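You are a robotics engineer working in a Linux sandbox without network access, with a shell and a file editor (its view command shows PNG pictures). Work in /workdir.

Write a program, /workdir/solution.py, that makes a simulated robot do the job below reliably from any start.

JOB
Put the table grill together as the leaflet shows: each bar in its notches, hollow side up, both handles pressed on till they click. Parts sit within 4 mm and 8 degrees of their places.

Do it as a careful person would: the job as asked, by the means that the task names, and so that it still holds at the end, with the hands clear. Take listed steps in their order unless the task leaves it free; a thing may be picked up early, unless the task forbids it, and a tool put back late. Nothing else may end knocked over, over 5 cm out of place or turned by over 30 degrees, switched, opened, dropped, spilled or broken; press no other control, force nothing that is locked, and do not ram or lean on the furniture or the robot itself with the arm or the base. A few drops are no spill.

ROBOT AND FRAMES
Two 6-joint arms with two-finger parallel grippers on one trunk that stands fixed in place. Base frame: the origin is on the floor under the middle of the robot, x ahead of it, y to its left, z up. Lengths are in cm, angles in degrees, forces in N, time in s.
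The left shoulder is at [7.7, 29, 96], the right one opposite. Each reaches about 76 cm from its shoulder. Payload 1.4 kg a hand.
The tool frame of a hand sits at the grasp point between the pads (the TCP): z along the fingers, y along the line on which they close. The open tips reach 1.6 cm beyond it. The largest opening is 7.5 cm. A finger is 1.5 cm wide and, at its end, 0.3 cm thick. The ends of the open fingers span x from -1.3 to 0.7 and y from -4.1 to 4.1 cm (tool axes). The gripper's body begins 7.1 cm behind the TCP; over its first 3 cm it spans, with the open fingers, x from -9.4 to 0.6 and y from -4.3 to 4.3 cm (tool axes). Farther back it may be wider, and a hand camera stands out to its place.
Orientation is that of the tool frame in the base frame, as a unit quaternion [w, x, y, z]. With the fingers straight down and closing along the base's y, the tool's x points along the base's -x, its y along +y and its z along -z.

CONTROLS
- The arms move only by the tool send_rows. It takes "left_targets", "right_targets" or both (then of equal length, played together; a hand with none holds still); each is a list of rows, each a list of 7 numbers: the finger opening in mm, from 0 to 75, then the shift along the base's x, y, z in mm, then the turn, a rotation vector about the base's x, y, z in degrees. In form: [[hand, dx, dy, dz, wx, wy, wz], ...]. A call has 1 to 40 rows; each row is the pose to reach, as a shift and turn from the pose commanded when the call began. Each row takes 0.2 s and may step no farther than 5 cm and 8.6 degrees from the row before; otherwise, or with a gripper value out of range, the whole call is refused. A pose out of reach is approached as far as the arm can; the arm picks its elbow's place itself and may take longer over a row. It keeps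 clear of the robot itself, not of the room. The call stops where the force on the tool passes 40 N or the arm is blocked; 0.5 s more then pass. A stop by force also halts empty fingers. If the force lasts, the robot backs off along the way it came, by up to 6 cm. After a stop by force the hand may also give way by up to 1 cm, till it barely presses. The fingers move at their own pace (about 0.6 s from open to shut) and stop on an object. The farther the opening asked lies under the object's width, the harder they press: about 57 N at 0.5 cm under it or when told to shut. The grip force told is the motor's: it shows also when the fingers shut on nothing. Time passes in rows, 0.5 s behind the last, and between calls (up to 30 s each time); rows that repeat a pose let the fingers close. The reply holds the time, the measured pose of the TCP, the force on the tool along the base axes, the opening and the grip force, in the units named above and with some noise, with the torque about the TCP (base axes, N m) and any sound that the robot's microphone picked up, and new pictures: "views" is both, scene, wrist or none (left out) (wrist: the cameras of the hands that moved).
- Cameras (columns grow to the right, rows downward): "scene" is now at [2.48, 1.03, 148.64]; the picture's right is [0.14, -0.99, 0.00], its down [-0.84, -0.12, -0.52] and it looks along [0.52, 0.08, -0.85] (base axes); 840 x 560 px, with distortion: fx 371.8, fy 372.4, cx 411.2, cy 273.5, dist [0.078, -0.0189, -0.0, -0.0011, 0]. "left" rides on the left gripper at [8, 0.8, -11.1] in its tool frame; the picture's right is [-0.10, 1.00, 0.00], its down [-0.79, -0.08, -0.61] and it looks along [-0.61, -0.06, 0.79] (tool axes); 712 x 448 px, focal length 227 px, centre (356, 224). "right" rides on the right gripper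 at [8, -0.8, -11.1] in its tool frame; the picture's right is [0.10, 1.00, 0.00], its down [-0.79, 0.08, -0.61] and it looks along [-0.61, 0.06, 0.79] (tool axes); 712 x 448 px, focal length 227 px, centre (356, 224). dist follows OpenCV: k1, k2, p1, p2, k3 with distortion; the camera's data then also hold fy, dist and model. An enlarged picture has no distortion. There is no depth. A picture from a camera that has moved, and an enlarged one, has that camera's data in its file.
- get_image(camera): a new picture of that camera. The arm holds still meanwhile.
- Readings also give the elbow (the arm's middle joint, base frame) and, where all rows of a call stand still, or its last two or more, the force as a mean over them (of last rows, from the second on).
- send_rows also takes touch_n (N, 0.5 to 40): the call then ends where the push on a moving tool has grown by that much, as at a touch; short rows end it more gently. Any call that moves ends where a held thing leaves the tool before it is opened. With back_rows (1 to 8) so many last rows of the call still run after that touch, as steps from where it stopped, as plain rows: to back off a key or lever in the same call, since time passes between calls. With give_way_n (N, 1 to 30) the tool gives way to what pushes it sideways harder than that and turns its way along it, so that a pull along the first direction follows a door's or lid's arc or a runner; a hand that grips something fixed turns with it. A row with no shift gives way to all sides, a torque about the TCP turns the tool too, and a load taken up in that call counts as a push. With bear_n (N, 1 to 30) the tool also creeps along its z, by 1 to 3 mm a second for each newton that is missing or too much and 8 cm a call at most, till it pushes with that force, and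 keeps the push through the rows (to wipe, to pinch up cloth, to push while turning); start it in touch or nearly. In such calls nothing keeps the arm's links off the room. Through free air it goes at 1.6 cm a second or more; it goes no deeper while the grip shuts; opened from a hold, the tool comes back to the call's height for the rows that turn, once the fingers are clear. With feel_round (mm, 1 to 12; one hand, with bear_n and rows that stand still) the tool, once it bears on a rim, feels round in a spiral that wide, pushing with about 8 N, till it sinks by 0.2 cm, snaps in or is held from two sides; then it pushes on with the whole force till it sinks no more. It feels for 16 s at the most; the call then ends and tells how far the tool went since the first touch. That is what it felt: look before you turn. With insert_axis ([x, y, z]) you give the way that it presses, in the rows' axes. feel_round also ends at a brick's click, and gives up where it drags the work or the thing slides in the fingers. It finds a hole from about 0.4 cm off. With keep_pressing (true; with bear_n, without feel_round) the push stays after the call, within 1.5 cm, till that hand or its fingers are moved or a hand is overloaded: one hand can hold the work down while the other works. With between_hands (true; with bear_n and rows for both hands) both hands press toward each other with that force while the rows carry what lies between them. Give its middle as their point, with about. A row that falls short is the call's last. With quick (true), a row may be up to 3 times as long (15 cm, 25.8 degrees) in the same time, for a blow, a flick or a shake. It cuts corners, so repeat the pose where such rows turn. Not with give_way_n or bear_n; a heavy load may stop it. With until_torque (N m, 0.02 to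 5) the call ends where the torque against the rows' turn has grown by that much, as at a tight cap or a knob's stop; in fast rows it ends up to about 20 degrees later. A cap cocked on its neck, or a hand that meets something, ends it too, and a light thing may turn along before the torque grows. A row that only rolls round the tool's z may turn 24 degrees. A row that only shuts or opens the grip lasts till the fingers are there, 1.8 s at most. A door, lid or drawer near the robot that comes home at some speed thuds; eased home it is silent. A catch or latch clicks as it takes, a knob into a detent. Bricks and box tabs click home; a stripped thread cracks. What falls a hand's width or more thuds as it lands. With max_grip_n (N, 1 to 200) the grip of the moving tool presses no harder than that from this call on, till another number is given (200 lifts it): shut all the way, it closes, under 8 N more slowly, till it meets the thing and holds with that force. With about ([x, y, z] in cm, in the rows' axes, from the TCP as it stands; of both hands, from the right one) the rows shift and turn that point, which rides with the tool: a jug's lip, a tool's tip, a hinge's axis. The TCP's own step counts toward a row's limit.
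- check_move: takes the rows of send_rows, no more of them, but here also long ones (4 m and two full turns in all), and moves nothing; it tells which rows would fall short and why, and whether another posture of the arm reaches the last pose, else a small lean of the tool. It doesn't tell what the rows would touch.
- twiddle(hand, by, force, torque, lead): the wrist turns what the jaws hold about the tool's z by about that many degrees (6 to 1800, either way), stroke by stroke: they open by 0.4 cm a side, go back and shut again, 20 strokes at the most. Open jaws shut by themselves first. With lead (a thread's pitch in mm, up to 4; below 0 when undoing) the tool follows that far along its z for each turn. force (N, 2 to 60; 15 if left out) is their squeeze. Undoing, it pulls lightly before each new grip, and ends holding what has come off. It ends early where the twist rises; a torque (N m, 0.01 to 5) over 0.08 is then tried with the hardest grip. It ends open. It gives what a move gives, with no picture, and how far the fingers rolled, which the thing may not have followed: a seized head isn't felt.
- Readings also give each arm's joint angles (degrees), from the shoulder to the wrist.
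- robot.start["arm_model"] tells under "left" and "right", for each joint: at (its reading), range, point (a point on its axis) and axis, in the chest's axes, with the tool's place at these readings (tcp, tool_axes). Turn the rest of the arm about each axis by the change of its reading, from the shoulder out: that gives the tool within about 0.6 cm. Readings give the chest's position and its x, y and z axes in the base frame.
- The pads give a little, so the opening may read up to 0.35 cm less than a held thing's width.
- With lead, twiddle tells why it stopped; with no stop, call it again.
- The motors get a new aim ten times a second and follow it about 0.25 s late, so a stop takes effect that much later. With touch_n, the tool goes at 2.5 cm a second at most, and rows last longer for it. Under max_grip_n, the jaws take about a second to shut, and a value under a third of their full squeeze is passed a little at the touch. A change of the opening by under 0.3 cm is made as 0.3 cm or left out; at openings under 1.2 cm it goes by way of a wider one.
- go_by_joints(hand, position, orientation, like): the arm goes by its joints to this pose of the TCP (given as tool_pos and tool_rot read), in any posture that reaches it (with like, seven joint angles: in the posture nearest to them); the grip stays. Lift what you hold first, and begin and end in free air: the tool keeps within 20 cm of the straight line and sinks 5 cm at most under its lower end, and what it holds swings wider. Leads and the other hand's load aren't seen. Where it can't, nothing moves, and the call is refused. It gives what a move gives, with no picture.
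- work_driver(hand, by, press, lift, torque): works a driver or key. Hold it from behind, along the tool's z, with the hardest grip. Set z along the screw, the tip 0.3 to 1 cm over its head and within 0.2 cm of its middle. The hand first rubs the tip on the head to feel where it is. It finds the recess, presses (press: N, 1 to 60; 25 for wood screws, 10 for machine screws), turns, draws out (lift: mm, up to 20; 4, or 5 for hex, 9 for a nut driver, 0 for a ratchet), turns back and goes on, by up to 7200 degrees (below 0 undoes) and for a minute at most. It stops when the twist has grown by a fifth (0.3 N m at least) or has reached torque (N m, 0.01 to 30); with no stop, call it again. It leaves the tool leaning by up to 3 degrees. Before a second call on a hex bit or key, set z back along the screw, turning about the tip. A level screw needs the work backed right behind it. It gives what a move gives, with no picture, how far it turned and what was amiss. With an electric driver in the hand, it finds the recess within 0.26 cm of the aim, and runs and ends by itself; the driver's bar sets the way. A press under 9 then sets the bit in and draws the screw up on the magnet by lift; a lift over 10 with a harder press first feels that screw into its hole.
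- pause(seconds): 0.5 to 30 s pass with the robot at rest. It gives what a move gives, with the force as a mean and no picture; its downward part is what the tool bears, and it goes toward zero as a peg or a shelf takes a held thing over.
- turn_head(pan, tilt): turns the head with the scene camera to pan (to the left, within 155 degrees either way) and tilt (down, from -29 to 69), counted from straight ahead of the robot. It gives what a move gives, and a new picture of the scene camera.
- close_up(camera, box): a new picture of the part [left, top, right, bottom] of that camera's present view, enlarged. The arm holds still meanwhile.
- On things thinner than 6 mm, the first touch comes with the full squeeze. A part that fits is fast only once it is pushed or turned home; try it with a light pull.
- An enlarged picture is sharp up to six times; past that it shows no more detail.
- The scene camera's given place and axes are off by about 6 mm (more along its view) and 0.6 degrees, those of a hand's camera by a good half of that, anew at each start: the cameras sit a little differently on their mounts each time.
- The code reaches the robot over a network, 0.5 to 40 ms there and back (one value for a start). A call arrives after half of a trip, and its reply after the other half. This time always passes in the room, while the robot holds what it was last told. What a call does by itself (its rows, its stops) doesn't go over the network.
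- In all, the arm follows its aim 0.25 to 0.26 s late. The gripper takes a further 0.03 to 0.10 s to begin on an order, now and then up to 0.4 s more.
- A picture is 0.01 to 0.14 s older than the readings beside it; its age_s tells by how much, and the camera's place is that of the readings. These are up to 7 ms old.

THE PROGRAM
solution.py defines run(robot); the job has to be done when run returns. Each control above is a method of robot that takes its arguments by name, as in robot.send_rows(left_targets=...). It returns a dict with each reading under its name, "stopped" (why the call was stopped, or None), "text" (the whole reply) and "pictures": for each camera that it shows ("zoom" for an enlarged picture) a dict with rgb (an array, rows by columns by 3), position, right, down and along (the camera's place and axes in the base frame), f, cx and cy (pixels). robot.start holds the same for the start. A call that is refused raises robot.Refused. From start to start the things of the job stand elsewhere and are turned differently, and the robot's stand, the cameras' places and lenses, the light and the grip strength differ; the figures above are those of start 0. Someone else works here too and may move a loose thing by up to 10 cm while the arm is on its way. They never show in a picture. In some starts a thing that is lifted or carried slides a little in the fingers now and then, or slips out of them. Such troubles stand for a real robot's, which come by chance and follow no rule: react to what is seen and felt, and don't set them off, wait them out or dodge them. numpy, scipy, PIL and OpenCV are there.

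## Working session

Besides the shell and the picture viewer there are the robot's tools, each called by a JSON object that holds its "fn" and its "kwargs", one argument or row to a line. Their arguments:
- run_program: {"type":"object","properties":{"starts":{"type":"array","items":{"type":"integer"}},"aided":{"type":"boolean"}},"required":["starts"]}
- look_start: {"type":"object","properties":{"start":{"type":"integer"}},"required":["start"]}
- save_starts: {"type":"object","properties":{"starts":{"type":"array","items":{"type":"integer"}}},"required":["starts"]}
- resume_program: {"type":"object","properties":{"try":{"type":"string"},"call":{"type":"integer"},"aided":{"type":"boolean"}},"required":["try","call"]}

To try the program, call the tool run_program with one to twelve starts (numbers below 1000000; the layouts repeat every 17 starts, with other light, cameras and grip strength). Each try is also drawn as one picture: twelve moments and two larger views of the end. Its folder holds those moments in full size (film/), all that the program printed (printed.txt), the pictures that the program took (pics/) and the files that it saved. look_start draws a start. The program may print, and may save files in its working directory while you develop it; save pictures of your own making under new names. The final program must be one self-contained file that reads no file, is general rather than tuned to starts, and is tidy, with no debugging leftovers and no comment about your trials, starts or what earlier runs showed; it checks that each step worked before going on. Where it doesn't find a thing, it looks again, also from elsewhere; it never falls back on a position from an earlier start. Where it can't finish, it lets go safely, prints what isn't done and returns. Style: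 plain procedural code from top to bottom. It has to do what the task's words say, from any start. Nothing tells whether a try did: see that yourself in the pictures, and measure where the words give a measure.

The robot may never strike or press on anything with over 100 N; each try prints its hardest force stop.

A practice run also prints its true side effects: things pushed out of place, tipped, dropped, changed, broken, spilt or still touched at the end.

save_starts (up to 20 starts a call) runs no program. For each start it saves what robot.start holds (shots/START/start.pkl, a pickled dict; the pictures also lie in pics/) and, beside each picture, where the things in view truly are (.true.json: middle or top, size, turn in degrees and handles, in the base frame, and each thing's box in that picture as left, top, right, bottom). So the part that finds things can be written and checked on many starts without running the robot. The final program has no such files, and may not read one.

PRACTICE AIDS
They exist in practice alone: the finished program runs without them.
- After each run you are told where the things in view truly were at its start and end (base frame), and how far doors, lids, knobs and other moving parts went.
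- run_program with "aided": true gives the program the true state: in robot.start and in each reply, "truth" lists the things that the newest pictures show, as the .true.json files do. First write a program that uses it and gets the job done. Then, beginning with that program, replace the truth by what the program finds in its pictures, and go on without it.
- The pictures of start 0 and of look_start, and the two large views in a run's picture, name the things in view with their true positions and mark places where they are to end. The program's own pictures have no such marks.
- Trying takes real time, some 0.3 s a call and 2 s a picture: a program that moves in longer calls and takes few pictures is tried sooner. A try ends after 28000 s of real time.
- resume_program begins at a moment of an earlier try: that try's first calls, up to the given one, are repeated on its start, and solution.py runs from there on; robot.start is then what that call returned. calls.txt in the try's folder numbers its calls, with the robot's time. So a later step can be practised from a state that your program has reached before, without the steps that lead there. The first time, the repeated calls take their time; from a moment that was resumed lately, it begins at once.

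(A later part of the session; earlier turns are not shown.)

View /workdir/pics/o1.png

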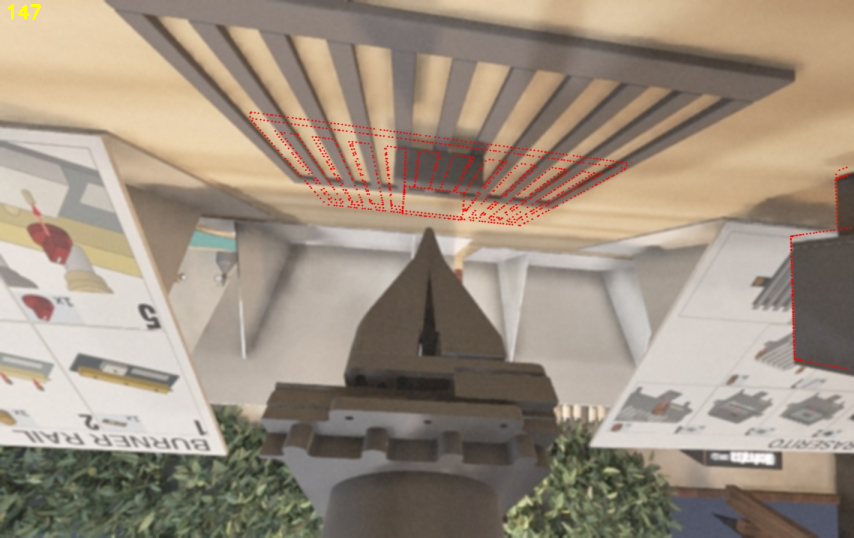

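```bash
cd /workdir; wc -l src/*.py; cat src/p6.py
```

```text
  219 src/p1.py
  181 src/p2.py
  188 src/p3.py
  288 src/p4.py
  264 src/p5.py
  363 src/p6.py
 1503 total
# ---------------------------------------------------------------- taking and placing

# How a part can sit off, and how it can slide, between flat pads; along and about the tool's axes.
IN_HAND, SLID = (.1, .04, .1, .4, 1, .4), (.4, .08, .4, 1, 5, 1)
FRONT_VIEW = tool((-12, 0, 14), 0, 30)  # the tool's pose in the grill's frame that shows both ends of the gutter
NUDGES = .22 * np.array([(0, 0, 0), (-1, 0, 0), (1, 0, 0), (0, 1, 0), (0, -1, 0)])


def raised(place, height):
    return moved(place, (0, 0, height))


def drawn_back(place, distance):
    """The tool pose, shifted level towards the side of its camera."""
    return moved(place, np.r_[distance * place[:2, 0] / norm(place[:2, 0]), 0])


def route(arm, goal, level, points):
    """A way up to this level, across and down to the goal: the least room on the way across, and the joint angles."""
    bodies = [(hand_shape(7.5), np.eye(4))] + ([(SHAPES[arm['load']['kind']], arm['hold'])] if arm['load'] else [])
    corners = np.vstack([apply(place, shape['corners']) for shape, place in bodies])
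    up, down = (line(arm, end, raised(end, max(level - apply(end, corners)[:, 2].min(), 0)))
                for end in (true_pose(arm), goal))
    across = sweep(up[-1], down[-1])
    poses = [true_pose(arm, joints) for joints in across]
    gaps = [gap_to(shape, step @ place, points) for step in poses for shape, place in bodies]
    gaps += [apply(step, corners)[:, 2].min() - TABLE - 1.5 for step in poses]
    return min(gaps), [*up[1:], *across, *down[-2::-1]]


def approach(robot, world, arm, goal):
    """Moves the tool to the goal: over everything if it is empty, and with a load as low as is safe."""
    points = columns(solid_points(world, arm['load']) + (0, 0, .8 + .2 * weight_of(arm)))
    top, routes = points[:, 2].max() + 2.5, []
    for level in np.arange(TABLE + 4.5 if arm['load'] else top, top + 7, 1.5):
        routes.append(route(arm, goal, level, points))
        if routes[-1][0] >= 2:
            break
    drive(robot, arm, max(routes, key=first)[1])


def park(robot, world, arm):
    if not arm['parked']:
        approach(robot, world, arm, true_pose(arm, PARKED))
    go_by_joints(robot, arm, PARKED)
    arm['parked'] = True


def calibrate(robot, world, arm):
    """Finds the hand camera's place from the outline of the fingers, and the arm's from the table."""
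    arm.update(opening=7.5, error=np.zeros(9), doubt=np.diag(MISREADING ** 2), lost=False)
    grill = world['things'][0]['pose']
    approach(robot, world, arm, tool((44, grill[1, 3] / 2 + 12 * arm['side'], TABLE + 22), -10 * arm['side'], 15))
    view, place = make_view(robot.get_image(camera=arm['name'])['pictures'][arm['name']]), true_pose(arm)
    fingers = make_shape(finger_shapes(arm['gap']), .15)
    body = make_shape([box((-9.4, 1), (-8, 8), (-10, -4.5))], 5)
    frame, score = fit(view, [(fingers, place)], view['pose'], (.3, .3, .3, .2, .2, .2), [(body, place)],
                       outline_only=True)
    arm['mount'] = inv(place) @ view['pose'] @ (inv(frame) @ view['pose'] if score > .5 else np.eye(4))
    view['pose'] = place @ arm['mount']
    locate(arm, view, [(hand_shape(7.5, False), place)], world['things'])


def is_there(view, kind, place, screens):
    """Whether the picture shows the part at this place; a long one has to end where it should."""
    if kind in LONG and len(visible_edges(view, [(ends_of(kind), place)], screens)) >= 20:
        if match(view, ends_of(kind), place, screens) < .35:
            return False
    return match(view, SHAPES[kind], place, screens) > .5


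def refit(view, kind, place, screens):
    """A part's pose near this place, and its score: as high and level as before, unless another fits much better."""
    tries = [(ON_TABLE, False, 0), (ON_TABLE, True, .01), ((.6, .6, .5, 4, 4, 4), True, .09)]
    fits = [(fit(view, [(SHAPES[kind], place)], place, spread, screens, rough), cost) for spread, rough, cost in tries]
    return max(fits, key=lambda item: likeness(view, kind, item[0][0], screens) - item[1])[0]


def is_seated(kind, place, goal, limit):
    """Whether a part is level and this near to the goal, with a little more leeway for the ends of a long one."""
    ends = box((-10, 10), (0,), (0,)) * (kind in LONG)
    return (norm(place[:3, 3] - goal[:3, 3]) < limit and place[2, 2] > np.cos(np.radians(3.5))
            and norm(apply(place, ends) - apply(goal, ends), axis=1).max() < limit + .2)


def look_at_part(robot, world, arm, thing):
    """Finds a resting part again with the hand camera."""
    view, screens = hand_view(robot, arm)
    screens = locate(arm, view, screens, world['things']) + bodies_of(all_but(world['things'], thing))
    place = refit(view, thing['kind'], thing['pose'], screens)[0]
    if not is_there(view, thing['kind'], place, screens):
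        raise Trouble('the %s is no longer where it was' % thing['kind'])
    thing['pose'] = place


def look_at_load(robot, arm, landmarks):
    """Finds the hand among the landmarks, and whether the part has slid in it."""
    shape, hold = SHAPES[arm['load']['kind']], arm['hold']
    view, screens = hand_view(robot, arm)
    *hand, _ = locate(arm, view, screens + [(shape, carried(arm))], landmarks)
    to_tool = arm['mount'] @ inv(view['pose'])
    view['pose'] = arm['mount']
    screens = [(other, to_tool @ place) for other, place in hand + bodies_of(landmarks)]
    seen, whole = (len(visible_edges(view, [(shape, hold)], these)) for these in (screens, screens[:1]))
    if seen > .7 * whole:
        steady = fit(view, [(shape, hold)], np.eye(4), IN_HAND, screens, rough=False)
        slid = fit(view, [(shape, hold)], np.eye(4), SLID, screens)
        change, score = steady if steady[1] > slid[1] - .05 else slid
        if score > .5:
            arm['hold'] = change @ hold


def come_near(robot, world, arm, thing, goal, opening):
    """Brings the empty hand over the goal, a little back so that its camera sees the part well."""
    arm['opening'] = opening
    approach(robot, world, arm, drawn_back(raised(goal, 5), 2))
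    look_at_part(robot, world, arm, thing)


def line_up(robot, arm, gate, height, limit=1.8):
    """Corrects the load, or the empty tool, until it stands ready to sink through the gate."""
    for _ in range(7):
        if settle(robot, arm, on_arc(arm, gate, height), limit, 1):
            break
    if arm['load'] and misfit(arm, on_arc(arm, gate, height)) > 14:
        raise Trouble('the %s cannot be lined up with its place' % arm['load']['kind'])


def pick(robot, world, thing, leg):
    arm, option = leg['arm'], leg['grasp']
    thing['pose'] = leg['take'] @ inv(option['pose'])
    come_near(robot, world, arm, thing, leg['take'], option['opening'])
    settle(robot, arm, raised(thing['pose'] @ option['pose'], 2.4), 6, 2)
    look_at_part(robot, world, arm, thing)
    goal = thing['pose'] @ option['pose']
    line_up(robot, arm, raised(goal, .7), 1.5, 3.5)
    sink(robot, arm, goal[2, 3] + .1)
    settle(robot, arm, goal, 6, 2)
    set_fingers(robot, arm, 0)
    if abs(arm['gap'] - option['width']) > .5 or arm['gap'] < SHUT:
        set_fingers(robot, arm, option['opening'])
        raise Trouble('the fingers missed the %s' % thing['kind'])
    offset = step_between(np.eye(4), inv(true_pose(arm)) @ goal) * (1, 0, 1, 0, 1, 0)
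    arm.update(load=thing, grasp=option, hold=moved(np.eye(4), offset) @ inv(option['pose']),
               origin=thing['pose'], clicked=False)
    detour = way_out(world, arm)
    if detour:
        drive(robot, arm, np.vstack([line(arm, *pair) for pair in zip([true_pose(arm), *detour], detour)]))
    settle(robot, arm, raised(carried(arm), 2.5), 10, 2)
    look_at_load(robot, arm, all_but(world['things'], thing))


def pull_nearer(robot, world, thing, way):
    """Sets the shut fingertips on a flat part and draws it towards the robot."""
    arm, planned = way['arm'], thing['pose']
    come_near(robot, world, arm, thing, way['path'][0], 0)
    shift = (thing['pose'] @ inv(planned) @ way['path'][0] - way['path'][0])[:3, 3]
    path = [moved(step, shift) for step in way['path']]
    settle(robot, arm, raised(path[0], 1 if thing['kind'] == 'grate' else 2.4), 5, 3)
    glide(robot, arm, joints_for(arm, path[0])[0], free=False)
    pull = (path[-1] - path[0])[:3, 3] * (1, 1, 0)
    joints = joints_for(arm, path)[0]
    joints = [joints[0]] * 3 + [row for pair in zip(joints, joints[1:]) for row in np.linspace(*pair, 4)[1:]]
    forces = [4 * np.clip((index - 2) / 3, 0, 1) * pull / norm(pull) - (0, 0, min(index + 2, 4))
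              for index in range(len(joints))]
    send(robot, arm, [command_for(arm, row) + give(arm, row, force) for row, force in zip(joints, forces)])
    send(robot, arm, [command_for(arm, arm['joints'])] * 2)
    settle(robot, arm, raised(true_pose(arm), 3), rounds=1)


def release(robot, arm, distance):
    """Opens the fingers and draws them off, as steeply as their pads allow."""
    let_go(arm)
    set_fingers(robot, arm, arm['grasp']['release'])
    closing = true_pose(arm)[:3, 1]
    way = (0, 0, 1) - closing[2] * closing
    settle(robot, arm, moved(true_pose(arm), distance * way / norm(way)), rounds=1)


def lay_down(robot, world, arm, goal):
    """Lays the held part on the table or on the grill's rim."""
    approach(robot, world, arm, raised(goal, 2.5) @ inv(arm['hold']))
    arm['load']['pose'] = goal
    settle(robot, arm, raised(goal, .7), 6, 3)
    sink(robot, arm, goal[2, 3] - .3)
    push_down(robot, arm, 1)
    release(robot, arm, 3)


def lower(robot, arm, goal, nudge, landmarks):
    """Lets the load down through its gates, nudged aside at the upper ones; tells whether it got to the bottom."""
    kind = arm['load']['kind']
    levels = [max(narrow - .7, height) for (_, narrow), (height, _) in zip(GATES[kind], GATES[kind][1:])] + [-.15]
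    for index, ((height, narrow), level) in enumerate(zip(GATES[kind], levels)):
        gate = moved(raised(goal, narrow), nudge * (narrow > 0))
        line_up(robot, arm, gate, height - narrow)
        if index == 0:
            look_at_load(robot, arm, landmarks)
            line_up(robot, arm, gate, height - narrow)
        sink(robot, arm, goal[2, 3] + level)
        if carried(arm)[2, 3] > goal[2, 3] + narrow + .8:
            return False
    push_down(robot, arm, 1.5)
    return carried(arm)[2, 3] - goal[2, 3] < {'handle': 1.2, 'grate': .8}.get(kind, .5)


def press_home(robot, arm):
    """Pushes the held part down, harder each time, until it clicks."""
    for force in (23, 28, 33):
        try:
            push_down(robot, arm, force)
        except Trouble as trouble:
            print(trouble)
        if arm['clicked'] or not arm['load']:
            return


def sits_well(robot, world, arm, thing, goal):
    """Whether the hand camera shows the part level and in the middle of its slot; notes where it is."""
    kind, landmarks = thing['kind'], assembly(world)
    if kind == 'bar':
        settle(robot, arm, drawn_back(true_pose(arm), 3), rounds=1)
    if kind == 'gutter':
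        approach(robot, world, arm, landmarks[0]['pose'] @ FRONT_VIEW)
    view, screens = hand_view(robot, arm)
    screens = locate(arm, view, screens + [(SHAPES[kind], goal)], landmarks)[:-1] + bodies_of(landmarks)
    thing['pose'], score = refit(view, kind, goal, screens)
    return score > .45 and is_seated(kind, thing['pose'], goal, .38)


def put_in(robot, world, arm, goal):
    """Seats the held part at the goal and lets go; tells whether it then sits as it should."""
    thing, landmarks = arm['load'], assembly(world)
    kind = thing['kind']
    approach(robot, world, arm, moved(goal, landmarks[0]['pose'][:3, :3] @ WAITS[kind]) @ inv(arm['hold']))
    thing['pose'] = goal
    look_at_load(robot, arm, landmarks)
    if kind in ('cup', 'gutter', 'pan'):
        settle(robot, arm, raised(goal, WAITS[kind][2]), 8, 2)
    if not any(lower(robot, arm, goal, nudge, landmarks) for nudge in NUDGES):
        raise Trouble('the %s does not go down into its place' % kind)
    if kind == 'handle':
        press_home(robot, arm)
    if arm['load']:
        release(robot, arm, WAITS[kind][2] + 1)
    return arm['clicked'] if kind == 'handle' else sits_well(robot, world, arm, thing, goal)


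# ---------------------------------------------------------------- the job

def clear_hands(robot, world):
    """Lays back what a hand still holds, and takes both arms out of the way."""
    for arm in world['arms']:
        if arm['load']:
            lay_down(robot, world, arm, arm['origin'])
        park(robot, world, arm)


def still_sits(view, thing, screens):
    """Whether the picture clearly shows a part right where it was put."""
    kind, place = thing['kind'], thing['pose']
    found = fit(view, [(SHAPES[kind], place)], place, (.2, .2, .06, .3, .3, 1), screens, rough=False)[0]
    return likeness(view, kind, found, screens) > .64


def survey(robot, world, pan):
    """Finds everything anew, and checks that the parts on top of the grill still sit in their slots."""
    view, grill = head_view(robot, world, pan)
    layers = colour_layers(view)
    shift = grill @ inv(world['things'][0]['pose'])
    things = [thing for thing in world['things'] if thing['kind'] == 'grill' or not on_table(thing)]
    for thing in things:
        thing['pose'] = shift @ thing['pose']
    for thing in things[1:]:
        screens = bodies_of(all_but(things, thing))
        if lies_loose(thing) or not (thing['kind'] in FLAT or still_sits(view, thing, screens)):
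            place, score = refit(view, thing['kind'], thing['pose'], screens)
            if score < .5:
                things = all_but(things, thing)
            elif lies_loose(thing) or not is_seated(thing['kind'], place, grill @ SLOTS[thing['slot']][1], .55):
                thing.update(pose=place, slot=None)
    for fallen in (False, True):
        find_on_table(view, layers, things, fallen)
    world.update(things=things, obstacles=obstacle_points(view, layers, things),
                 table=cv2.erode(layers['table'], np.ones((21, 21), np.uint8)))


def inspect(robot, world, thing):
    """Finds how a part lies on the table, in a strongly enlarged picture; tells whether it is there at all."""
    kind, screens = thing['kind'], bodies_of(all_but(world['things'], thing))
    span = (-SHAPES[kind]['radius'] - 4, SHAPES[kind]['radius'] + 4)
    view = make_view(enlarged(robot, world['head'], thing['pose'][:3, 3] + box(span, span, (0,))))
    view['pose'] = world['head']['pose']
    thing['pose'] = best_lie(view, kind, thing['pose'], screens)
    return match(view, SHAPES[kind], thing['pose'], screens) > .42


def move(robot, world, thing, leg, slot):
    """Takes a part to a stopover or into the slot."""
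    arm, goal = leg['arm'], leg['leave'] @ inv(leg['grasp']['pose'])
    pick(robot, world, thing, leg)
    if leg['stopover']:
        lay_down(robot, world, arm, goal)
    elif put_in(robot, world, arm, goal):
        thing['slot'] = slot
    else:
        raise Trouble('the %s does not sit as it should' % thing['kind'])


def advance(robot, world, slot):
    """Makes the next move that brings a part nearer to this slot."""
    for arm in world['arms']:
        if arm['lost']:
            calibrate(robot, world, arm)
            park(robot, world, arm)
    kind, goal = SLOTS[slot][0], world['things'][0]['pose'] @ SLOTS[slot][1]
    loose = sorted((thing for thing in world['things'] if thing['kind'] == kind and lies_loose(thing)),
                   key=lambda thing: (-max(points_of(thing)[:, 2].max(), TABLE + 3.2), thing['pose'][1, 3]))
    legs = []
    for thing in loose:
        if not on_table(thing) or inspect(robot, world, thing):
            legs.append((plan_move(world, thing, None if must_be_tipped(thing) else goal), thing))
            if legs[-1][0]['cost'] < 12:
                break
    if not legs:
        raise Trouble('no %s is to be seen' % kind)
    leg, thing = min(legs, key=lambda item: item[0]['cost'])
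    way = plan_access(world, thing) if leg['cost'] >= 12 else None
    if way and way['blockers']:
        room = np.vstack([apply(place, shape['points']) for shape, place in way['room']])
        legs = [(plan_move(world, other, None, room[room[:, 2] < TABLE + 6]), other) for other in way['blockers']]
        leg, thing = min(legs + [(leg, thing)], key=lambda item: item[0]['cost'])
    if way and way['path'] and thing['kind'] == kind:
        pull_nearer(robot, world, thing, way)
    elif np.isfinite(leg['cost']):
        move(robot, world, thing, leg, slot)
    else:
        raise Trouble('there is no way to take the %s' % kind)


def open_slots(world):
    filled = [thing['slot'] for thing in world['things']]
    return [slot for slot in range(len(SLOTS)) if slot not in filled]


def run(robot):
    world = {'arms': [new_arm('left', 1), new_arm('right', -1)], 'things': [new_thing('grill', flat(58, 0, TABLE))],
             'obstacles': np.zeros((0, 3))}
    tries, failures = np.zeros(len(SLOTS)), 0
    while failures < 9:
        try:
            clear_hands(robot, world)
            survey(robot, world, (0, 10, -10)[failures % 3])
            if not open_slots(world) or tries.max() >= 10 or failures >= 7:
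                break
            tries[open_slots(world)[0]] += 1
            advance(robot, world, open_slots(world)[0])
            failures = 0
        except (Trouble, robot.Refused) as trouble:
            print(trouble)
            failures += 1
    for slot in open_slots(world):
        print('not done: the %s of step %d is not in its place' % (SLOTS[slot][0], slot + 1))
```

```bash
cd /workdir; cat src/p5.py
```

```text
# ---------------------------------------------------------------- choosing hands, grasps and stopovers

# Where the parts belong, in the grill's frame and in the leaflet's order.
SLOTS = ([('pan', flat(0, 0, 3.9)), ('grate', flat(0, 0, 6.33)), ('cup', flat(-10.3, 0, 3.0)),
          ('gutter', flat(-9.36, 0, 7.16, 90))] + [('bar', flat(0, y, 9.08)) for y in NOTCHES]
         + [('handle', flat(0, y, 9.7)) for y in (-14.33, 14.33)])

# The way in, from the slot: where a part waits first, and then for each narrow passage
# the height at which it is lined up and the height at which it has to be right.
WAITS = {'pan': (-.3, 0, 8.2), 'grate': (0, 0, 7.0), 'cup': (-1.6, 0, 2.4), 'gutter': (-1.6, 0, 2.4),
         'bar': (0, 0, 3.4), 'handle': (0, 0, 3.8)}
GATES = {'pan': [(3.0, 2.2), (1.3, .7), (.45, 0)], 'grate': [(4.8, 3.9), (1.2, .2)], 'cup': [(1.2, .5)],
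         'gutter': [(1.35, .65), (.4, 0)], 'bar': [(2.0, 1.25)], 'handle': [(2.5, 1.8)]}
FINGERTIP = pose((.62, 0, 1.42))


# The roll at which a part is laid down when it was taken upright, on its side or upside down.
# From a slant it tips on to the next better lie by itself.
LAID_AT = {'cup': (0, 90, 118), 'gutter': (0, 28, 118), 'bar': (0, 28, 118), 'handle': (0, 88.5, 88.5)}


def grasp(kind, place, yaw, tilt, opening, width, cost=0.0, roll=None, release=None):
    """A grasp, given for the part as it rests on the table, and kept in the part's frame."""
    return {'pose': inv(resting(kind, 0, 0, 0, roll)) @ tool(np.add(place, (0, 0, TABLE)), yaw, tilt),
            'opening': opening, 'width': width, 'release': release or opening,
            'cost': cost + .004 * max(tilt - 36, 0) ** 2}


GRASPS = {
    'pan': [grasp('pan', (-.4, 0, 2.1), 0, tilt, 7, 5) for tilt in range(30, 50, 2)],
    'grate': ([grasp('grate', (-.4, 0, 2.2), 0, tilt, 7, 4.76) for tilt in range(30, 52, 3)]
              + [grasp('grate', (0, -1, 2.2), 90, tilt, 3, .82) for tilt in range(30, 52, 3)]),
    'cup': ([grasp('cup', (-.3, 0, 2.7), 0, tilt, 5.6, 3.9) for tilt in range(10, 50, 6)]
            + [grasp('cup', (0, -.6, 2.4), yaw, tilt, 5.6, 3.9, 1, 90)
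               for yaw in (90, -90) for tilt in range(-35, 36, 7)]
            + [grasp('cup', (0, 0, 2.6), yaw, tilt, 5.6, 3.9, 1, 180) for yaw in (90, -90) for tilt in (-15, 30, 40)]),
    'gutter': ([grasp('gutter', (-2.6, y, 2.0), 0, tilt, 1.5, .15, .001 * (tilt - 15) ** 2)
                for y in (1.14, -1.14) for tilt in range(-25, 40, 10)]
               + [grasp('gutter', (-x, 0, 2.0), 0, tilt, width + 1.4, width, 1, roll)
                  for roll, width in ((90, 1.6), (-90, 1.6), (180, 2.4)) for x in (3, 7) for tilt in (0, 15, 30)]),
    'bar': ([grasp('bar', (-x, 0, 2.45), 0, tilt, 3.4, 2, .03 * x * x, release=2.6)
             for x in (2, 3.5, 5) for tilt in (10, 20, 30, 38, 44, 50)]
            + [grasp('bar', (-3.5, y, 3.0), 0, tilt, 1.3, .2, 5) for y in (.92, -.92) for tilt in (15, 30, 44)]
            + [grasp('bar', (-7.3, 0, 2.05), 0, tilt, 3.4, 2.05, 1, roll)
               for roll in (90, -90, 180) for tilt in (-15, 0, 15, 30)]),
    'handle': ([grasp('handle', (0, .3, 2.05), yaw, tilt, 4.4, 2.8, 2 * (abs(tilt) > 30))
                for yaw in (90, -90) for tilt in (-40, *range(-30, 31, 5), 38, 46)]
               + [grasp('handle', (.6 * k, 0, 2.05), 90 + 90 * k, tilt, 6.4, 4.65, 4)
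                  for k in (1, -1) for tilt in (20, 32, 44)]
               + [grasp('handle', (-.3, 0, 3.2), 0, tilt, 4.4, 2.9, 1, 0) for tilt in (15, 30, 45)]),
}


def twins(kind, place):
    """The turns about its own axis that leave a part at this place looking the same."""
    step = 10 if kind in ROUND and abs(place[2, 2]) > .7 else 180
    return np.array([flat(0, 0, 0, yaw) for yaw in range(0, 360, step)])


def points_of(thing):
    return apply(thing['pose'], SHAPES[thing['kind']]['points'])


def on_table(thing):
    return points_of(thing)[:, 2].min() < TABLE + 2.5


def all_but(things, *left_out):
    return [thing for thing in things if not any(thing is other for other in left_out)]


def solid_points(world, *left_out):
    return np.vstack([world['obstacles'], *map(points_of, all_but(world['things'], *left_out))])


def columns(points):
    """The points, and more of them underneath."""
    return np.vstack([points - (0, 0, down) for down in (0, 2.5, 5, 8)])


def gap_to(shape, place, points):
    """The distance from the shape at this place to the nearest of the points, up to 2 cm."""
    local, corners = apply(inv(place), points), shape['corners']
    near = ((local > corners.min(0) - 2) & (local < corners.max(0) + 2)).all(1)
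    return depth(shape, local[near]).min(initial=2)


def barrier(margin, least, scale):
    return np.where(margin > least, (scale / np.maximum(margin, least)) ** 2, np.inf)


def reach_cost(arm, poses, rise):
    """Grows as tool poses, or the poses this much higher, come near the limits of the arm."""
    raised = poses.copy()
    raised[..., 2, 3] += rise
    joints, spare = joints_for(arm, np.array([poses, raised]))
    margin = np.minimum(joints - LOW, np.minimum(HIGH, (75, *HIGH[1:])) - joints).min((0, -1))
    return barrier(spare.min(0), .3, 1.5) + barrier(margin, 3, 7)


def room_cost(place, opening, points):
    """Grows as the hand, on its way down to this pose, comes near the table, the robot or the points."""
    hand = hand_shape(opening)
    points = points[norm(points - place[:3, 3], axis=1) < 25]
    over_table = apply(place, np.vstack(hand['solids'][4:]))[:, 2].min() - TABLE
    gap = gap_to(hand, place, columns(points))
    before_robot = apply(place, hand['corners'])[:, 0].min() - BODY_FRONT
    return barrier(min(over_table, before_robot, gap), .12, .4)


def grasp_costs(arm, kind, place, rise, points=None, fingers='opening'):
    """For each grasp of a part at this place: the cost, and the best of the tool poses that give it."""
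    poses = place @ twins(kind, place)[:, None] @ np.array([option['pose'] for option in GRASPS[kind]])
    costs = np.where(poses[..., 2, 2] < -.25, reach_cost(arm, poses, rise), np.inf)
    if points is not None:
        for twin, index in np.argwhere(np.isfinite(costs)):
            costs[twin, index] += room_cost(poses[twin, index], GRASPS[kind][index][fingers], points)
    best, each = costs.argmin(0), np.arange(costs.shape[1])
    return costs[best, each] + [option['cost'] / 2 for option in GRASPS[kind]], poses[best, each]


def rests_on_rim(kind, place):
    """Whether a pan or grate at this place in the grill's frame lies firmly on the rim."""
    points = SHAPES['grill']['points']
    points = apply(inv(place), points[points[:, 2] > RIM - .01])[:, :2]
    points = points[(abs(points) < SHAPES[kind]['points'][:, :2].max(0) - .9).all(1)]
    return len(points) > 5 and ConvexHull(points, qhull_options='QJ').equations[:, 2].max() < -1.6


@functools.lru_cache
def rim_spots(kind):
    spots = [flat(x, y, RIM, yaw) for x in range(-6, 1, 2) for y in range(-10, 11, 2) for yaw in range(-80, 91, 10)]
    return [spot for spot in spots if rests_on_rim(kind, spot)]


def lie_of(thing):
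    """0 for a part that is upright, 1 for one on its side, 2 for one that is upside down."""
    return int(np.digitize(-thing['pose'][2, 2], (-.7, .7)))


def must_be_tipped(thing):
    return lie_of(thing) > (thing['kind'] in ROUND)


def cells_of(points):
    return np.clip(np.int32((points[:, :2] - GRID[0, 0]) / CELL), 0, np.array(GRID.shape[:2]) - 1)


def free_room(world, thing, keep_clear):
    """For each cell of the table, the distance to the nearest other thing or point that has to stay clear."""
    outlines = [cells_of(apply(other['pose'], solid))[:, ::-1]
                for other in all_but(world['things'], thing) for solid in SHAPES[other['kind']]['solids']]
    free = 1 - silhouette(world['table'].shape[::-1], outlines)
    free[tuple(cells_of(np.vstack([world['obstacles'], keep_clear])).T)] = 0
    return CELL * cv2.distanceTransform(free, cv2.DIST_L2, 5) * world['table']


def stopovers(world, thing, keep_clear):
    """Places where a part could be laid down for a while, each with a cost that grows the tighter it is there."""
    kind, grill = thing['kind'], world['things'][0]['pose']
    if kind in FLAT:
        return [(grill @ spot, 0) for spot in rim_spots(kind)]
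    roll, step, room = LAID_AT[kind][lie_of(thing)], 2 if kind in LONG else 3, free_room(world, thing, keep_clear)
    yaws = range(0, 360, 30) if roll else range(0, 180, 15) if kind in LONG else [0]
    spots = [resting(kind, x, y, yaw, roll) for x in range(34, 71, step) for y in range(-45, 52, step) for yaw in yaws]
    gaps = [room[tuple(cells_of(apply(spot, SHAPES[kind]['points'])).T)].min() for spot in spots]
    return [(spot, max(4 / gap ** 2 - 1, 0)) for spot, gap in zip(spots, gaps) if gap > .8]


def plan_move(world, thing, goal, keep_clear=np.zeros((0, 3))):
    """The next leg for a part: straight to the goal, or to a stopover from where the goal is easier.

    With no goal, to any stopover. Gives the cost of the whole way, the arm, the grasp, and
    the tool's poses for taking and for leaving the part; the last item tells a stopover."""
    kind, arms, points = thing['kind'], world['arms'], solid_points(world, thing)
    rise = WAITS[kind][2]
    take, take_poses = map(np.array, zip(*[grasp_costs(arm, kind, thing['pose'], 4, points) for arm in arms]))

    def leg(cost, leave, leave_poses, stopover):
        a, g = np.unravel_index((take + leave).argmin(), take.shape)
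        return {'cost': take[a, g] + leave[a, g] + cost, 'arm': arms[a], 'grasp': GRASPS[kind][g],
                'take': take_poses[a, g], 'leave': leave_poses[a, g], 'stopover': stopover}

    def onward(costs):
        return 0 if goal is None else (costs + seat).min() + 2

    best = {'cost': np.inf}
    if goal is not None:
        seat, seat_poses = map(np.array, zip(*[grasp_costs(arm, kind, goal, rise, points, 'release') for arm in arms]))
        best = leg(0, seat, seat_poses, False)
    if best['cost'] < 9 or not np.isfinite(take.min()):
        return best
    spots = stopovers(world, thing, keep_clear)
    rough = [np.array([grasp_costs(arm, kind, spot, 3)[0] for arm in arms]) + tight for spot, tight in spots]
    bounds = [(take + costs).min() + onward(costs) for costs in rough]
    for tried, index in enumerate(np.argsort(bounds)):
        if bounds[index] >= best['cost'] or tried >= (25 if best['cost'] < 30 else 120):
            break
        spot, tight = spots[index]
        costs, poses = map(np.array, zip(*[grasp_costs(arm, kind, spot, 3, points) for arm in arms]))
        best = min(best, leg(onward(costs + tight), costs + tight, poses, True), key=lambda item: item['cost'])
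    return best


def lies_loose(thing):
    return thing['kind'] != 'grill' and thing['slot'] is None


def hook_point(kind, place, back):
    """Where the fingertips catch a flat part to draw it back: behind the pan's wall, or in a slot of the grate."""
    way = (back @ place[:3, :3])[:2]
    x, y = way * ({'pan': (2.8, 5.7), 'grate': (5.1, 9)}[kind] / (abs(way) + 1e-9)).min()
    return apply(place, np.array([x, y // 2 * 2 + 1 if kind == 'grate' else y, 0]))


def pulls(arm, thing, points):
    """Ways to get at a part: where it lies, or for a flat one, after a pull with the fingertips towards the robot.

    Each has its cost, the tool's poses during the pull, and the bodies that need room."""
    kind, place = thing['kind'], thing['pose']
    bearing = np.degrees(np.arctan2(place[1, 3] - 30 * arm['side'], place[0, 3] - 6))
    ways = itertools.product((0, -20, 20), range(4, 17, 2)) if kind in FLAT else []
    for swing, distance in [(0, 0), *ways]:
        back = -flat(0, 0, 0, bearing + swing)[:3, 0]
        shifts = np.linspace(0, distance, distance // 2 + 1)[:, None] * back
        costs, poses = grasp_costs(arm, kind, moved(place, shifts[-1]), 4, points)
        cost, path = 2 * costs.min() + .1 * distance + .02 * abs(swing), []
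        room = [(hand_shape(GRASPS[kind][costs.argmin()]['opening']), poses[costs.argmin()])]
        if distance and cost < 20:
            tools = np.array([[tool(tip, bearing + swing, tilt) @ inv(FINGERTIP) for tilt in range(26, 50)]
                              for tip in hook_point(kind, place, back) + shifts])
            efforts = reach_cost(arm, tools, 4) + np.arange(24) / 15
            path = [row[effort.argmin()] for row, effort in zip(tools, efforts)]
            room += [(hand_shape(0), step) for step in path]
            room += [(SHAPES[kind], moved(place, shift)) for shift in shifts[1:]]
            cost += efforts[0].min() + barrier(min(gap_to(shape, step, points) for shape, step in room[1:]), .4, 1)
        yield {'cost': cost, 'arm': arm, 'path': path, 'room': room}


def plan_access(world, thing):
    """The best way to get at a part that is hard to take, with the loose parts that must give way first."""
    others = [other for other in world['things'] if lies_loose(other) and other is not thing]
    points = solid_points(world, thing, *others)
    ways = [way for arm in world['arms'] for way in pulls(arm, thing, points) if way['cost'] < 40]
    for way in ways:
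        way['blockers'] = [other for other in others
                           if any(gap_to(shape, place, points_of(other)) < .7 for shape, place in way['room'])]
    return min(ways, key=lambda way: way['cost'] + 3 * len(way['blockers']), default=None)


def way_out(world, arm):
    """Tool poses that slide a part which was just gripped on the table out from under whatever overhangs it."""
    shape, place, points = SHAPES[arm['load']['kind']], carried(arm), solid_points(world, arm['load'])
    shadow = points[points[:, 2] > TABLE + 2.5] * (1, 1, 0) + (0, 0, place[2, 3] + .1)
    if not on_table(arm['load']) or gap_to(shape, place, shadow) > .4:
        return []
    for distance, lift, bearing in itertools.product(range(1, 12), (2.6, .9), range(0, 360, 30)):
        shifts = np.linspace(0, distance, distance + 1)[:, None] * flat(0, 0, 0, bearing)[:3, 0]
        path = np.array([moved(true_pose(arm), shift + (0, 0, lift)) for shift in shifts])
        if (gap_to(shape, moved(place, shifts[-1]), shadow) > 1 and np.isfinite(reach_cost(arm, path[-1], 4))
                and all(gap_to(shape, step @ arm['hold'], points) > .2 for step in path)
                and gap_to(hand_shape(arm['grasp']['opening']), path[-1], points) > .2):
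            return [path[0], path[-1]]
    return []
```

```bash
cd /workdir; cat src/p4.py
```

```text
# ---------------------------------------------------------------- the arms

UPPER, FORE, WRIST, HAND, OFFSET, BEND = 26.4, 25.22, 7.38, 16.65, 4.4, 13.76
LOW = np.array([-148, -88, 24, -88, 2, -118.])  # the elbow stays bent, as a straight arm can get stuck
HIGH = np.array([173, 118, 175, 88, 178, 118.])
BODY_FRONT = 15.3  # low down, the hand has to stay ahead of this x
SHUT = .03  # fingers that are closer than this hold nothing
PARKED = np.array([-65, 10, 85, 70, 90, 0.])
STIFFNESS = np.array([80, 80, 80, 10, 10, 10.])  # in N m per radian
PLAY = np.array([.18, .1, .04, .05, .05, .05])  # how far a link can be to either side of its motor
FRICTION = np.array([.6, .4, .85, .85, .72, .7])  # how far a moving link trails its command
LOAD_FRICTION = np.array([0, 3.5, .5, .4, .65, 0])  # how that grows with the joint's give under load
SCATTER = np.array([.08, .15, .25, .2, .12, .12])  # how much it differs from move to move
TOLERANCE = np.array([.05, .05, .2, .9, .9, .45])
MISREADING = np.array([.7, 1.2, 1.2, 2, 2, 2.5, .8, .8, .6])  # likely error of each joint and of the arm's place


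def tool(place, yaw, tilt):
    """Fingers down and closing across the yaw, then tilted forward about their closing line."""
    return flat(*place, yaw) @ pose(turn=(0, 180 - tilt, 0))


def forward(side, joints):
    pitch = joints[1] + joints[2] + joints[3]
    links = np.radians([joints[1], joints[1] + joints[2] - BEND, pitch])
    lengths = (UPPER, FORE, WRIST)
    return (flat(6, 30 * side, 96, -side * joints[0])
            @ pose((2 + np.sin(links) @ lengths, 0, np.cos(links) @ lengths), (0, pitch, 0))
            @ pose(turn=(side * (90 - joints[4]), 0, 0)) @ pose(turn=(0, 0, -side * joints[5]))
            @ pose((OFFSET, 0, HAND)))


def inverse(side, poses):
    """Joint angles for an array of tool poses, and the reach that is to spare."""
    x, y, z, place = np.moveaxis(poses[..., :3, :], -1, 0)
    wrist = place - HAND * z - OFFSET * x - (6, 30 * side, 96)
    bearing = np.arctan2(wrist[..., 1], wrist[..., 0])
    ahead = np.stack([np.cos(bearing), np.sin(bearing), 0 * bearing], -1)
    pitch = np.arctan2((z * ahead).sum(-1), z[..., 2]) % (2 * np.pi)
    out = (wrist * ahead).sum(-1) - 2 - WRIST * np.sin(pitch)
    up = wrist[..., 2] - WRIST * np.cos(pitch)
    elbow = np.arccos(np.clip((out ** 2 + up ** 2 - UPPER ** 2 - FORE ** 2) / (2 * UPPER * FORE), -1, .975))
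    shoulder = np.arctan2(out, up) - np.arctan2(FORE * np.sin(elbow), UPPER + FORE * np.cos(elbow))
    axis = np.cos(pitch)[..., None] * ahead - np.sin(pitch)[..., None] * (0, 0, 1)
    joints = [-side * bearing, shoulder, elbow, pitch - shoulder - elbow,
              side * np.arcsin(np.clip(np.cross(ahead, z)[..., 2], -1, 1)),
              side * np.arctan2((axis * y).sum(-1), (axis * x).sum(-1))]
    return np.degrees(np.stack(joints, -1)) + (0, 0, BEND, -BEND, 90, 0), UPPER + FORE - np.hypot(out, up)


def true_pose(arm, joints=None):
    """Where the tool really is at these motor angles, as far as the hand camera has shown."""
    joints = arm['joints'] if joints is None else joints
    return moved(forward(arm['side'], joints + arm['error'][:6]), arm['error'][6:])


def joints_for(arm, poses):
    poses = np.array(poses)
    poses[..., :3, 3] -= arm['error'][6:]
    joints, spare = inverse(arm['side'], poses)
    return joints - arm['error'][:6], spare


def within_limits(joints):
    return np.clip(joints, LOW + 2.5, HIGH - 2.5)


def jacobian(arm, joints, hold=np.eye(4)):
    """How the tool, or a frame that it holds, moves for a degree of each joint."""
    here = true_pose(arm, joints) @ hold
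    return np.column_stack([step_between(here, true_pose(arm, joints + .01 * unit) @ hold) / .01 for unit in np.eye(6)])


def give(arm, joints, force):
    """How far each joint yields to a force at the held part, or at the tool."""
    return np.degrees(np.degrees(force @ jacobian(arm, joints, arm['hold'])[:3] / 100) / STIFFNESS)


def new_arm(name, side):
    return {'name': name, 'side': side, 'joints': PARKED, 'error': np.zeros(9), 'extra': np.zeros((3, 6)),
            'opening': 7.5, 'load': None, 'hold': np.eye(4), 'parked': True, 'lost': True, 'clicked': False}


def take_readings(arm, reply):
    name = arm['name']
    motors = np.delete(reply[name + '_joint angles'], 2)
    miss = reply[name + '_tool_pos'] - forward(arm['side'], motors)[:3, 3]
    arm['motors'] = motors + np.linalg.pinv(jacobian(arm, motors)[:3], .05) @ miss
    arm['joints'] = np.clip(arm['joints'], arm['motors'] - PLAY, arm['motors'] + PLAY)
    arm['gap'] = reply[name + '_opening']


def rows_between(side, start, end):
    """Joint commands that lead from start to end in steps which a row can take."""
    step = step_between(forward(side, start), forward(side, end))
    if norm(step[:3]) < 4.8 and norm(step[3:]) < 6.3:
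        return [end]
    return rows_between(side, start, (start + end) / 2) + rows_between(side, (start + end) / 2, end)


def send(robot, arm, commands):
    """Sends joint commands as rows, and notices stops, clicks and a lost load."""
    name, side, commands = arm['name'], arm['side'], np.clip(commands, LOW + .7, HIGH - .7)
    rows = [row for pair in zip([arm['command'], *commands], commands) for row in rows_between(side, *pair)]
    arm['parked'] = False
    while rows:
        batch, rows, origin = rows[:20], rows[20:], forward(side, arm['command'])
        steps = [step_between(origin, forward(side, row)) * (10, 10, 10, 1, 1, 1) for row in batch]
        targets = [[10. * arm['opening'], *step.tolist()] for step in steps]
        reply = robot.send_rows(views='none', **{name + '_targets': targets})
        take_readings(arm, reply)
        arm['command'] = arm['motors'] if reply['stopped'] else batch[-1]
        arm['clicked'] |= 'snap' in reply['text'] or 'click' in reply['text']
        if arm['load'] and ('left the tool' in reply['text'] or arm['gap'] < max(arm['grasp']['width'] - .7, SHUT)):
            raise Trouble('the %s slipped out of the fingers' % let_go(arm)['kind'])
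        if reply['stopped']:
            raise Trouble('the %s arm %s' % (name, reply['stopped']))


def go_by_joints(robot, arm, joints):
    """Moves straight to these joint angles, which also fixes the commanded pose anew."""
    place = forward(arm['side'], joints)
    x, y, z, w = Rotation.from_matrix(place[:3, :3]).as_quat().tolist()
    take_readings(arm, robot.go_by_joints(hand=arm['name'], position=place[:3, 3].tolist(), orientation=[w, x, y, z],
                                          like=np.insert(joints, 2, 0).tolist()))
    arm['command'] = joints


def let_go(arm):
    """Notes that the hand no longer holds its part, and gives that part."""
    thing = arm['load']
    arm.update(load=None, hold=np.eye(4))
    return thing


def weight_of(arm):
    return WEIGHTS[arm['load']['kind']] if arm['load'] else 0


def command_for(arm, joints, heading=np.zeros(6, int)):
    """The command that bears the load at these angles, and overcomes the friction along the heading."""
    soft = give(arm, joints, (0, 0, -1))
    lead = heading * (FRICTION + LOAD_FRICTION * abs(soft)) + arm['extra'][heading, range(6)]
    return joints - (weight_of(arm) + .3) * soft + lead


def resting_command(arm, joints, heading):
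    """The command to rest with. Friction bears part of a heavy load, as a long lead would count as a block."""
    neutral, sinking = command_for(arm, joints), command_for(arm, joints, np.array([0, 1, 1, 1, 0, 0]))
    return neutral + .5 * (weight_of(arm) > 3) * (sinking - neutral) + 2.5 * PLAY * heading


def drive(robot, arm, path, free=True):
    """Follows joint angles and then rests; a move through free air teaches how far to lead each joint."""
    path = within_limits([arm['joints'], *path])
    commands, heading = [], np.zeros(6, int)
    for index, joints in enumerate(path):
        change = path[min(index + 2, len(path) - 1)] - joints
        heading = np.where(abs(change) > .01, np.sign(change), heading).astype(int)
        commands.append(command_for(arm, joints, heading))
    send(robot, arm, commands + [commands[-1]] + [resting_command(arm, path[-1], heading)] * free)
    arm['joints'] = np.clip(path[max(len(path) - 4, 0)], arm['motors'] - PLAY, arm['motors'] + PLAY)
    if free and abs(path[-1] - arm['joints']).max() > 6:
        go_by_joints(robot, arm, command_for(arm, within_limits(joints_for(arm, true_pose(arm))[0])))
        raise Trouble('the %s arm fell short' % arm['name'])
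    if free:
        short = np.clip(path[-1] - arm['joints'], -.8, .8) * abs(heading)
        arm['extra'][heading, range(6)] = np.clip(arm['extra'][heading, range(6)] + .5 * short, -1.2, 1.2)


def push_down(robot, arm, force):
    """Leads the joints just so far that the hand pushes straight down with this force, then eases off."""
    idle, newton = command_for(arm, arm['joints']), give(arm, arm['joints'], (0, 0, -1))
    forces = np.linspace(0, weight_of(arm) + force, int(force / 3) + 4)[1:]
    forces = [*forces, forces[-1], forces[-1], *np.maximum(forces[::-2], weight_of(arm)), weight_of(arm)]
    send(robot, arm, [idle + push * newton for push in forces])


def eased(count):
    return (1 - np.cos(np.pi * np.arange(1, count + 1) / count)) / 2


def line(arm, start, end):
    """Joint angles along a straight line between two tool poses."""
    step = step_between(start, end)
    count = int(max(norm(step[:3]) / 2.8, norm(step[3:]) / 4)) + 2
    return within_limits(joints_for(arm, [moved(start, share * step) for share in (0, *eased(count))])[0])


def sweep(start, end):
    """Joint angles that change evenly from start to end."""
    count = int(abs((end - start) / (3, 3.5, 4, 4, 4, 4)).max()) + 2
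    return start + eased(count)[:, None] * (end - start)


def carried(arm, joints=None):
    """The pose of the held part, or of the tool if it is empty."""
    return true_pose(arm, joints) @ arm['hold']


def tolerance(arm):
    return TOLERANCE * (1, 1, 1, 1, 1, 20 if arm['load'] and arm['load']['kind'] in ROUND else 1)


def misfit(arm, goal, joints=None):
    return norm(step_between(carried(arm, joints), goal) / tolerance(arm))


def fine_step(arm, goal):
    """Joint angles for a nearby goal. On the last bit, only joints that gain more than they scatter take part."""
    slopes = jacobian(arm, arm['joints'], arm['hold']) / tolerance(arm)[:, None]
    miss = step_between(carried(arm), goal) / tolerance(arm)
    sizes, choices = norm(slopes, axis=0), []
    scatter = SCATTER * sizes * (1 if norm(goal[:3, 3] - carried(arm)[:3, 3]) < .8 else .4)
    for used in map(np.array, list(itertools.product((0, 1), repeat=6))[1:]):
        gain = np.linalg.solve((slopes * used).T @ (slopes * used) + np.diag((.025 * sizes) ** 2), (slopes * used).T)
        choices.append((miss @ (miss - slopes @ gain @ miss) + used @ scatter ** 2, gain))
    gain = min(choices, key=first)[1]
    joints = arm['joints'] + gain @ miss
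    return joints + gain @ (step_between(carried(arm, joints), goal) / tolerance(arm))


def glide(robot, arm, joints, free=True):
    """One short and slow move."""
    count = int(norm(carried(arm, joints)[:3, 3] - carried(arm)[:3, 3]) / .8) + 1
    drive(robot, arm, arm['joints'] + eased(count)[:, None] * (joints - arm['joints']), free)


def settle(robot, arm, goal, limit=3.0, rounds=4):
    """Corrects the held part, or the empty tool, towards the goal; tells whether there is no more to gain."""
    for _ in range(rounds):
        joints = fine_step(arm, goal)
        if misfit(arm, goal) ** 2 - misfit(arm, goal, joints) ** 2 < limit ** 2:
            return True
        glide(robot, arm, joints)
    return False


def on_arc(arm, gate, height):
    """The pose about this high over the gate from which the shoulder alone lowers the load through it."""
    slope = jacobian(arm, arm['joints'], arm['hold'])[:, 1]
    return moved(gate, slope / slope[2] * np.clip(carried(arm)[2, 3] - gate[2, 3], height - .1, height + .3))


def sink(robot, arm, level):
    """Lowers the load to this level with the shoulder alone, whose scatter is then along the way."""
    slope = jacobian(arm, arm['joints'], arm['hold'])[2, 1]
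    glide(robot, arm, arm['joints'] + np.eye(6)[1] * (level - carried(arm)[2, 3]) / slope, free=False)


def set_fingers(robot, arm, opening):
    arm['opening'] = opening
    send(robot, arm, [command_for(arm, arm['joints'])] * 3)


@functools.lru_cache
def hand_shape(opening, with_camera=True):
    """Fingers, body and camera in the tool frame, with a margin round all but the fingers."""
    camera = [apply(pose((8.05, 0, -11.06), (0, -37.7, 0)), box((-1.6, 1.6), (-2.5, 2.5), (-3.4, -.2))),
              box((0, 8), (-2, 2), (-15.5, -12.5))]
    return make_shape(finger_shapes(opening) + [box((-9.7, .9), (-4.6, 4.6), (-20, -6.8))] + camera * with_camera, 2)


def hand_view(robot, arm):
    """A picture of the hand camera, and the parts of the hand that screen it."""
    view, place = make_view(robot.get_image(camera=arm['name'])['pictures'][arm['name']]), true_pose(arm)
    view['pose'] = place @ arm['mount']
    return view, [(hand_shape(round(arm['gap'], 1), False), place)]


def locate(arm, view, screens, things):
    """Matches the known things to a hand picture, and so learns how the arm misreads its pose."""
    if len(visible_edges(view, bodies_of(things), screens)) < 100:
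        return screens
    slopes = np.hstack([jacobian(arm, arm['joints']), np.eye(6)[:, :3]])
    doubt = arm['doubt'] + np.diag((.25 * MISREADING) ** 2)
    spread = np.sqrt(np.diag(slopes @ doubt @ slopes.T))
    camera = view['pose']
    frame, score = fit(view, bodies_of(things), camera, spread, screens)
    if score < .45:
        arm['lost'] = True
        raise Trouble('the %s hand camera does not show what it should' % arm['name'])
    view['pose'] = camera @ inv(frame) @ camera
    gain = doubt @ slopes.T @ inv(slopes @ doubt @ slopes.T + 1e-6 * np.eye(6))
    for _ in range(3):
        arm['error'] = arm['error'] + gain @ step_between(true_pose(arm), view['pose'] @ inv(arm['mount']))
    arm['doubt'] = doubt - gain @ slopes @ doubt
    return [(shape, view['pose'] @ inv(camera) @ place) for shape, place in screens]
```

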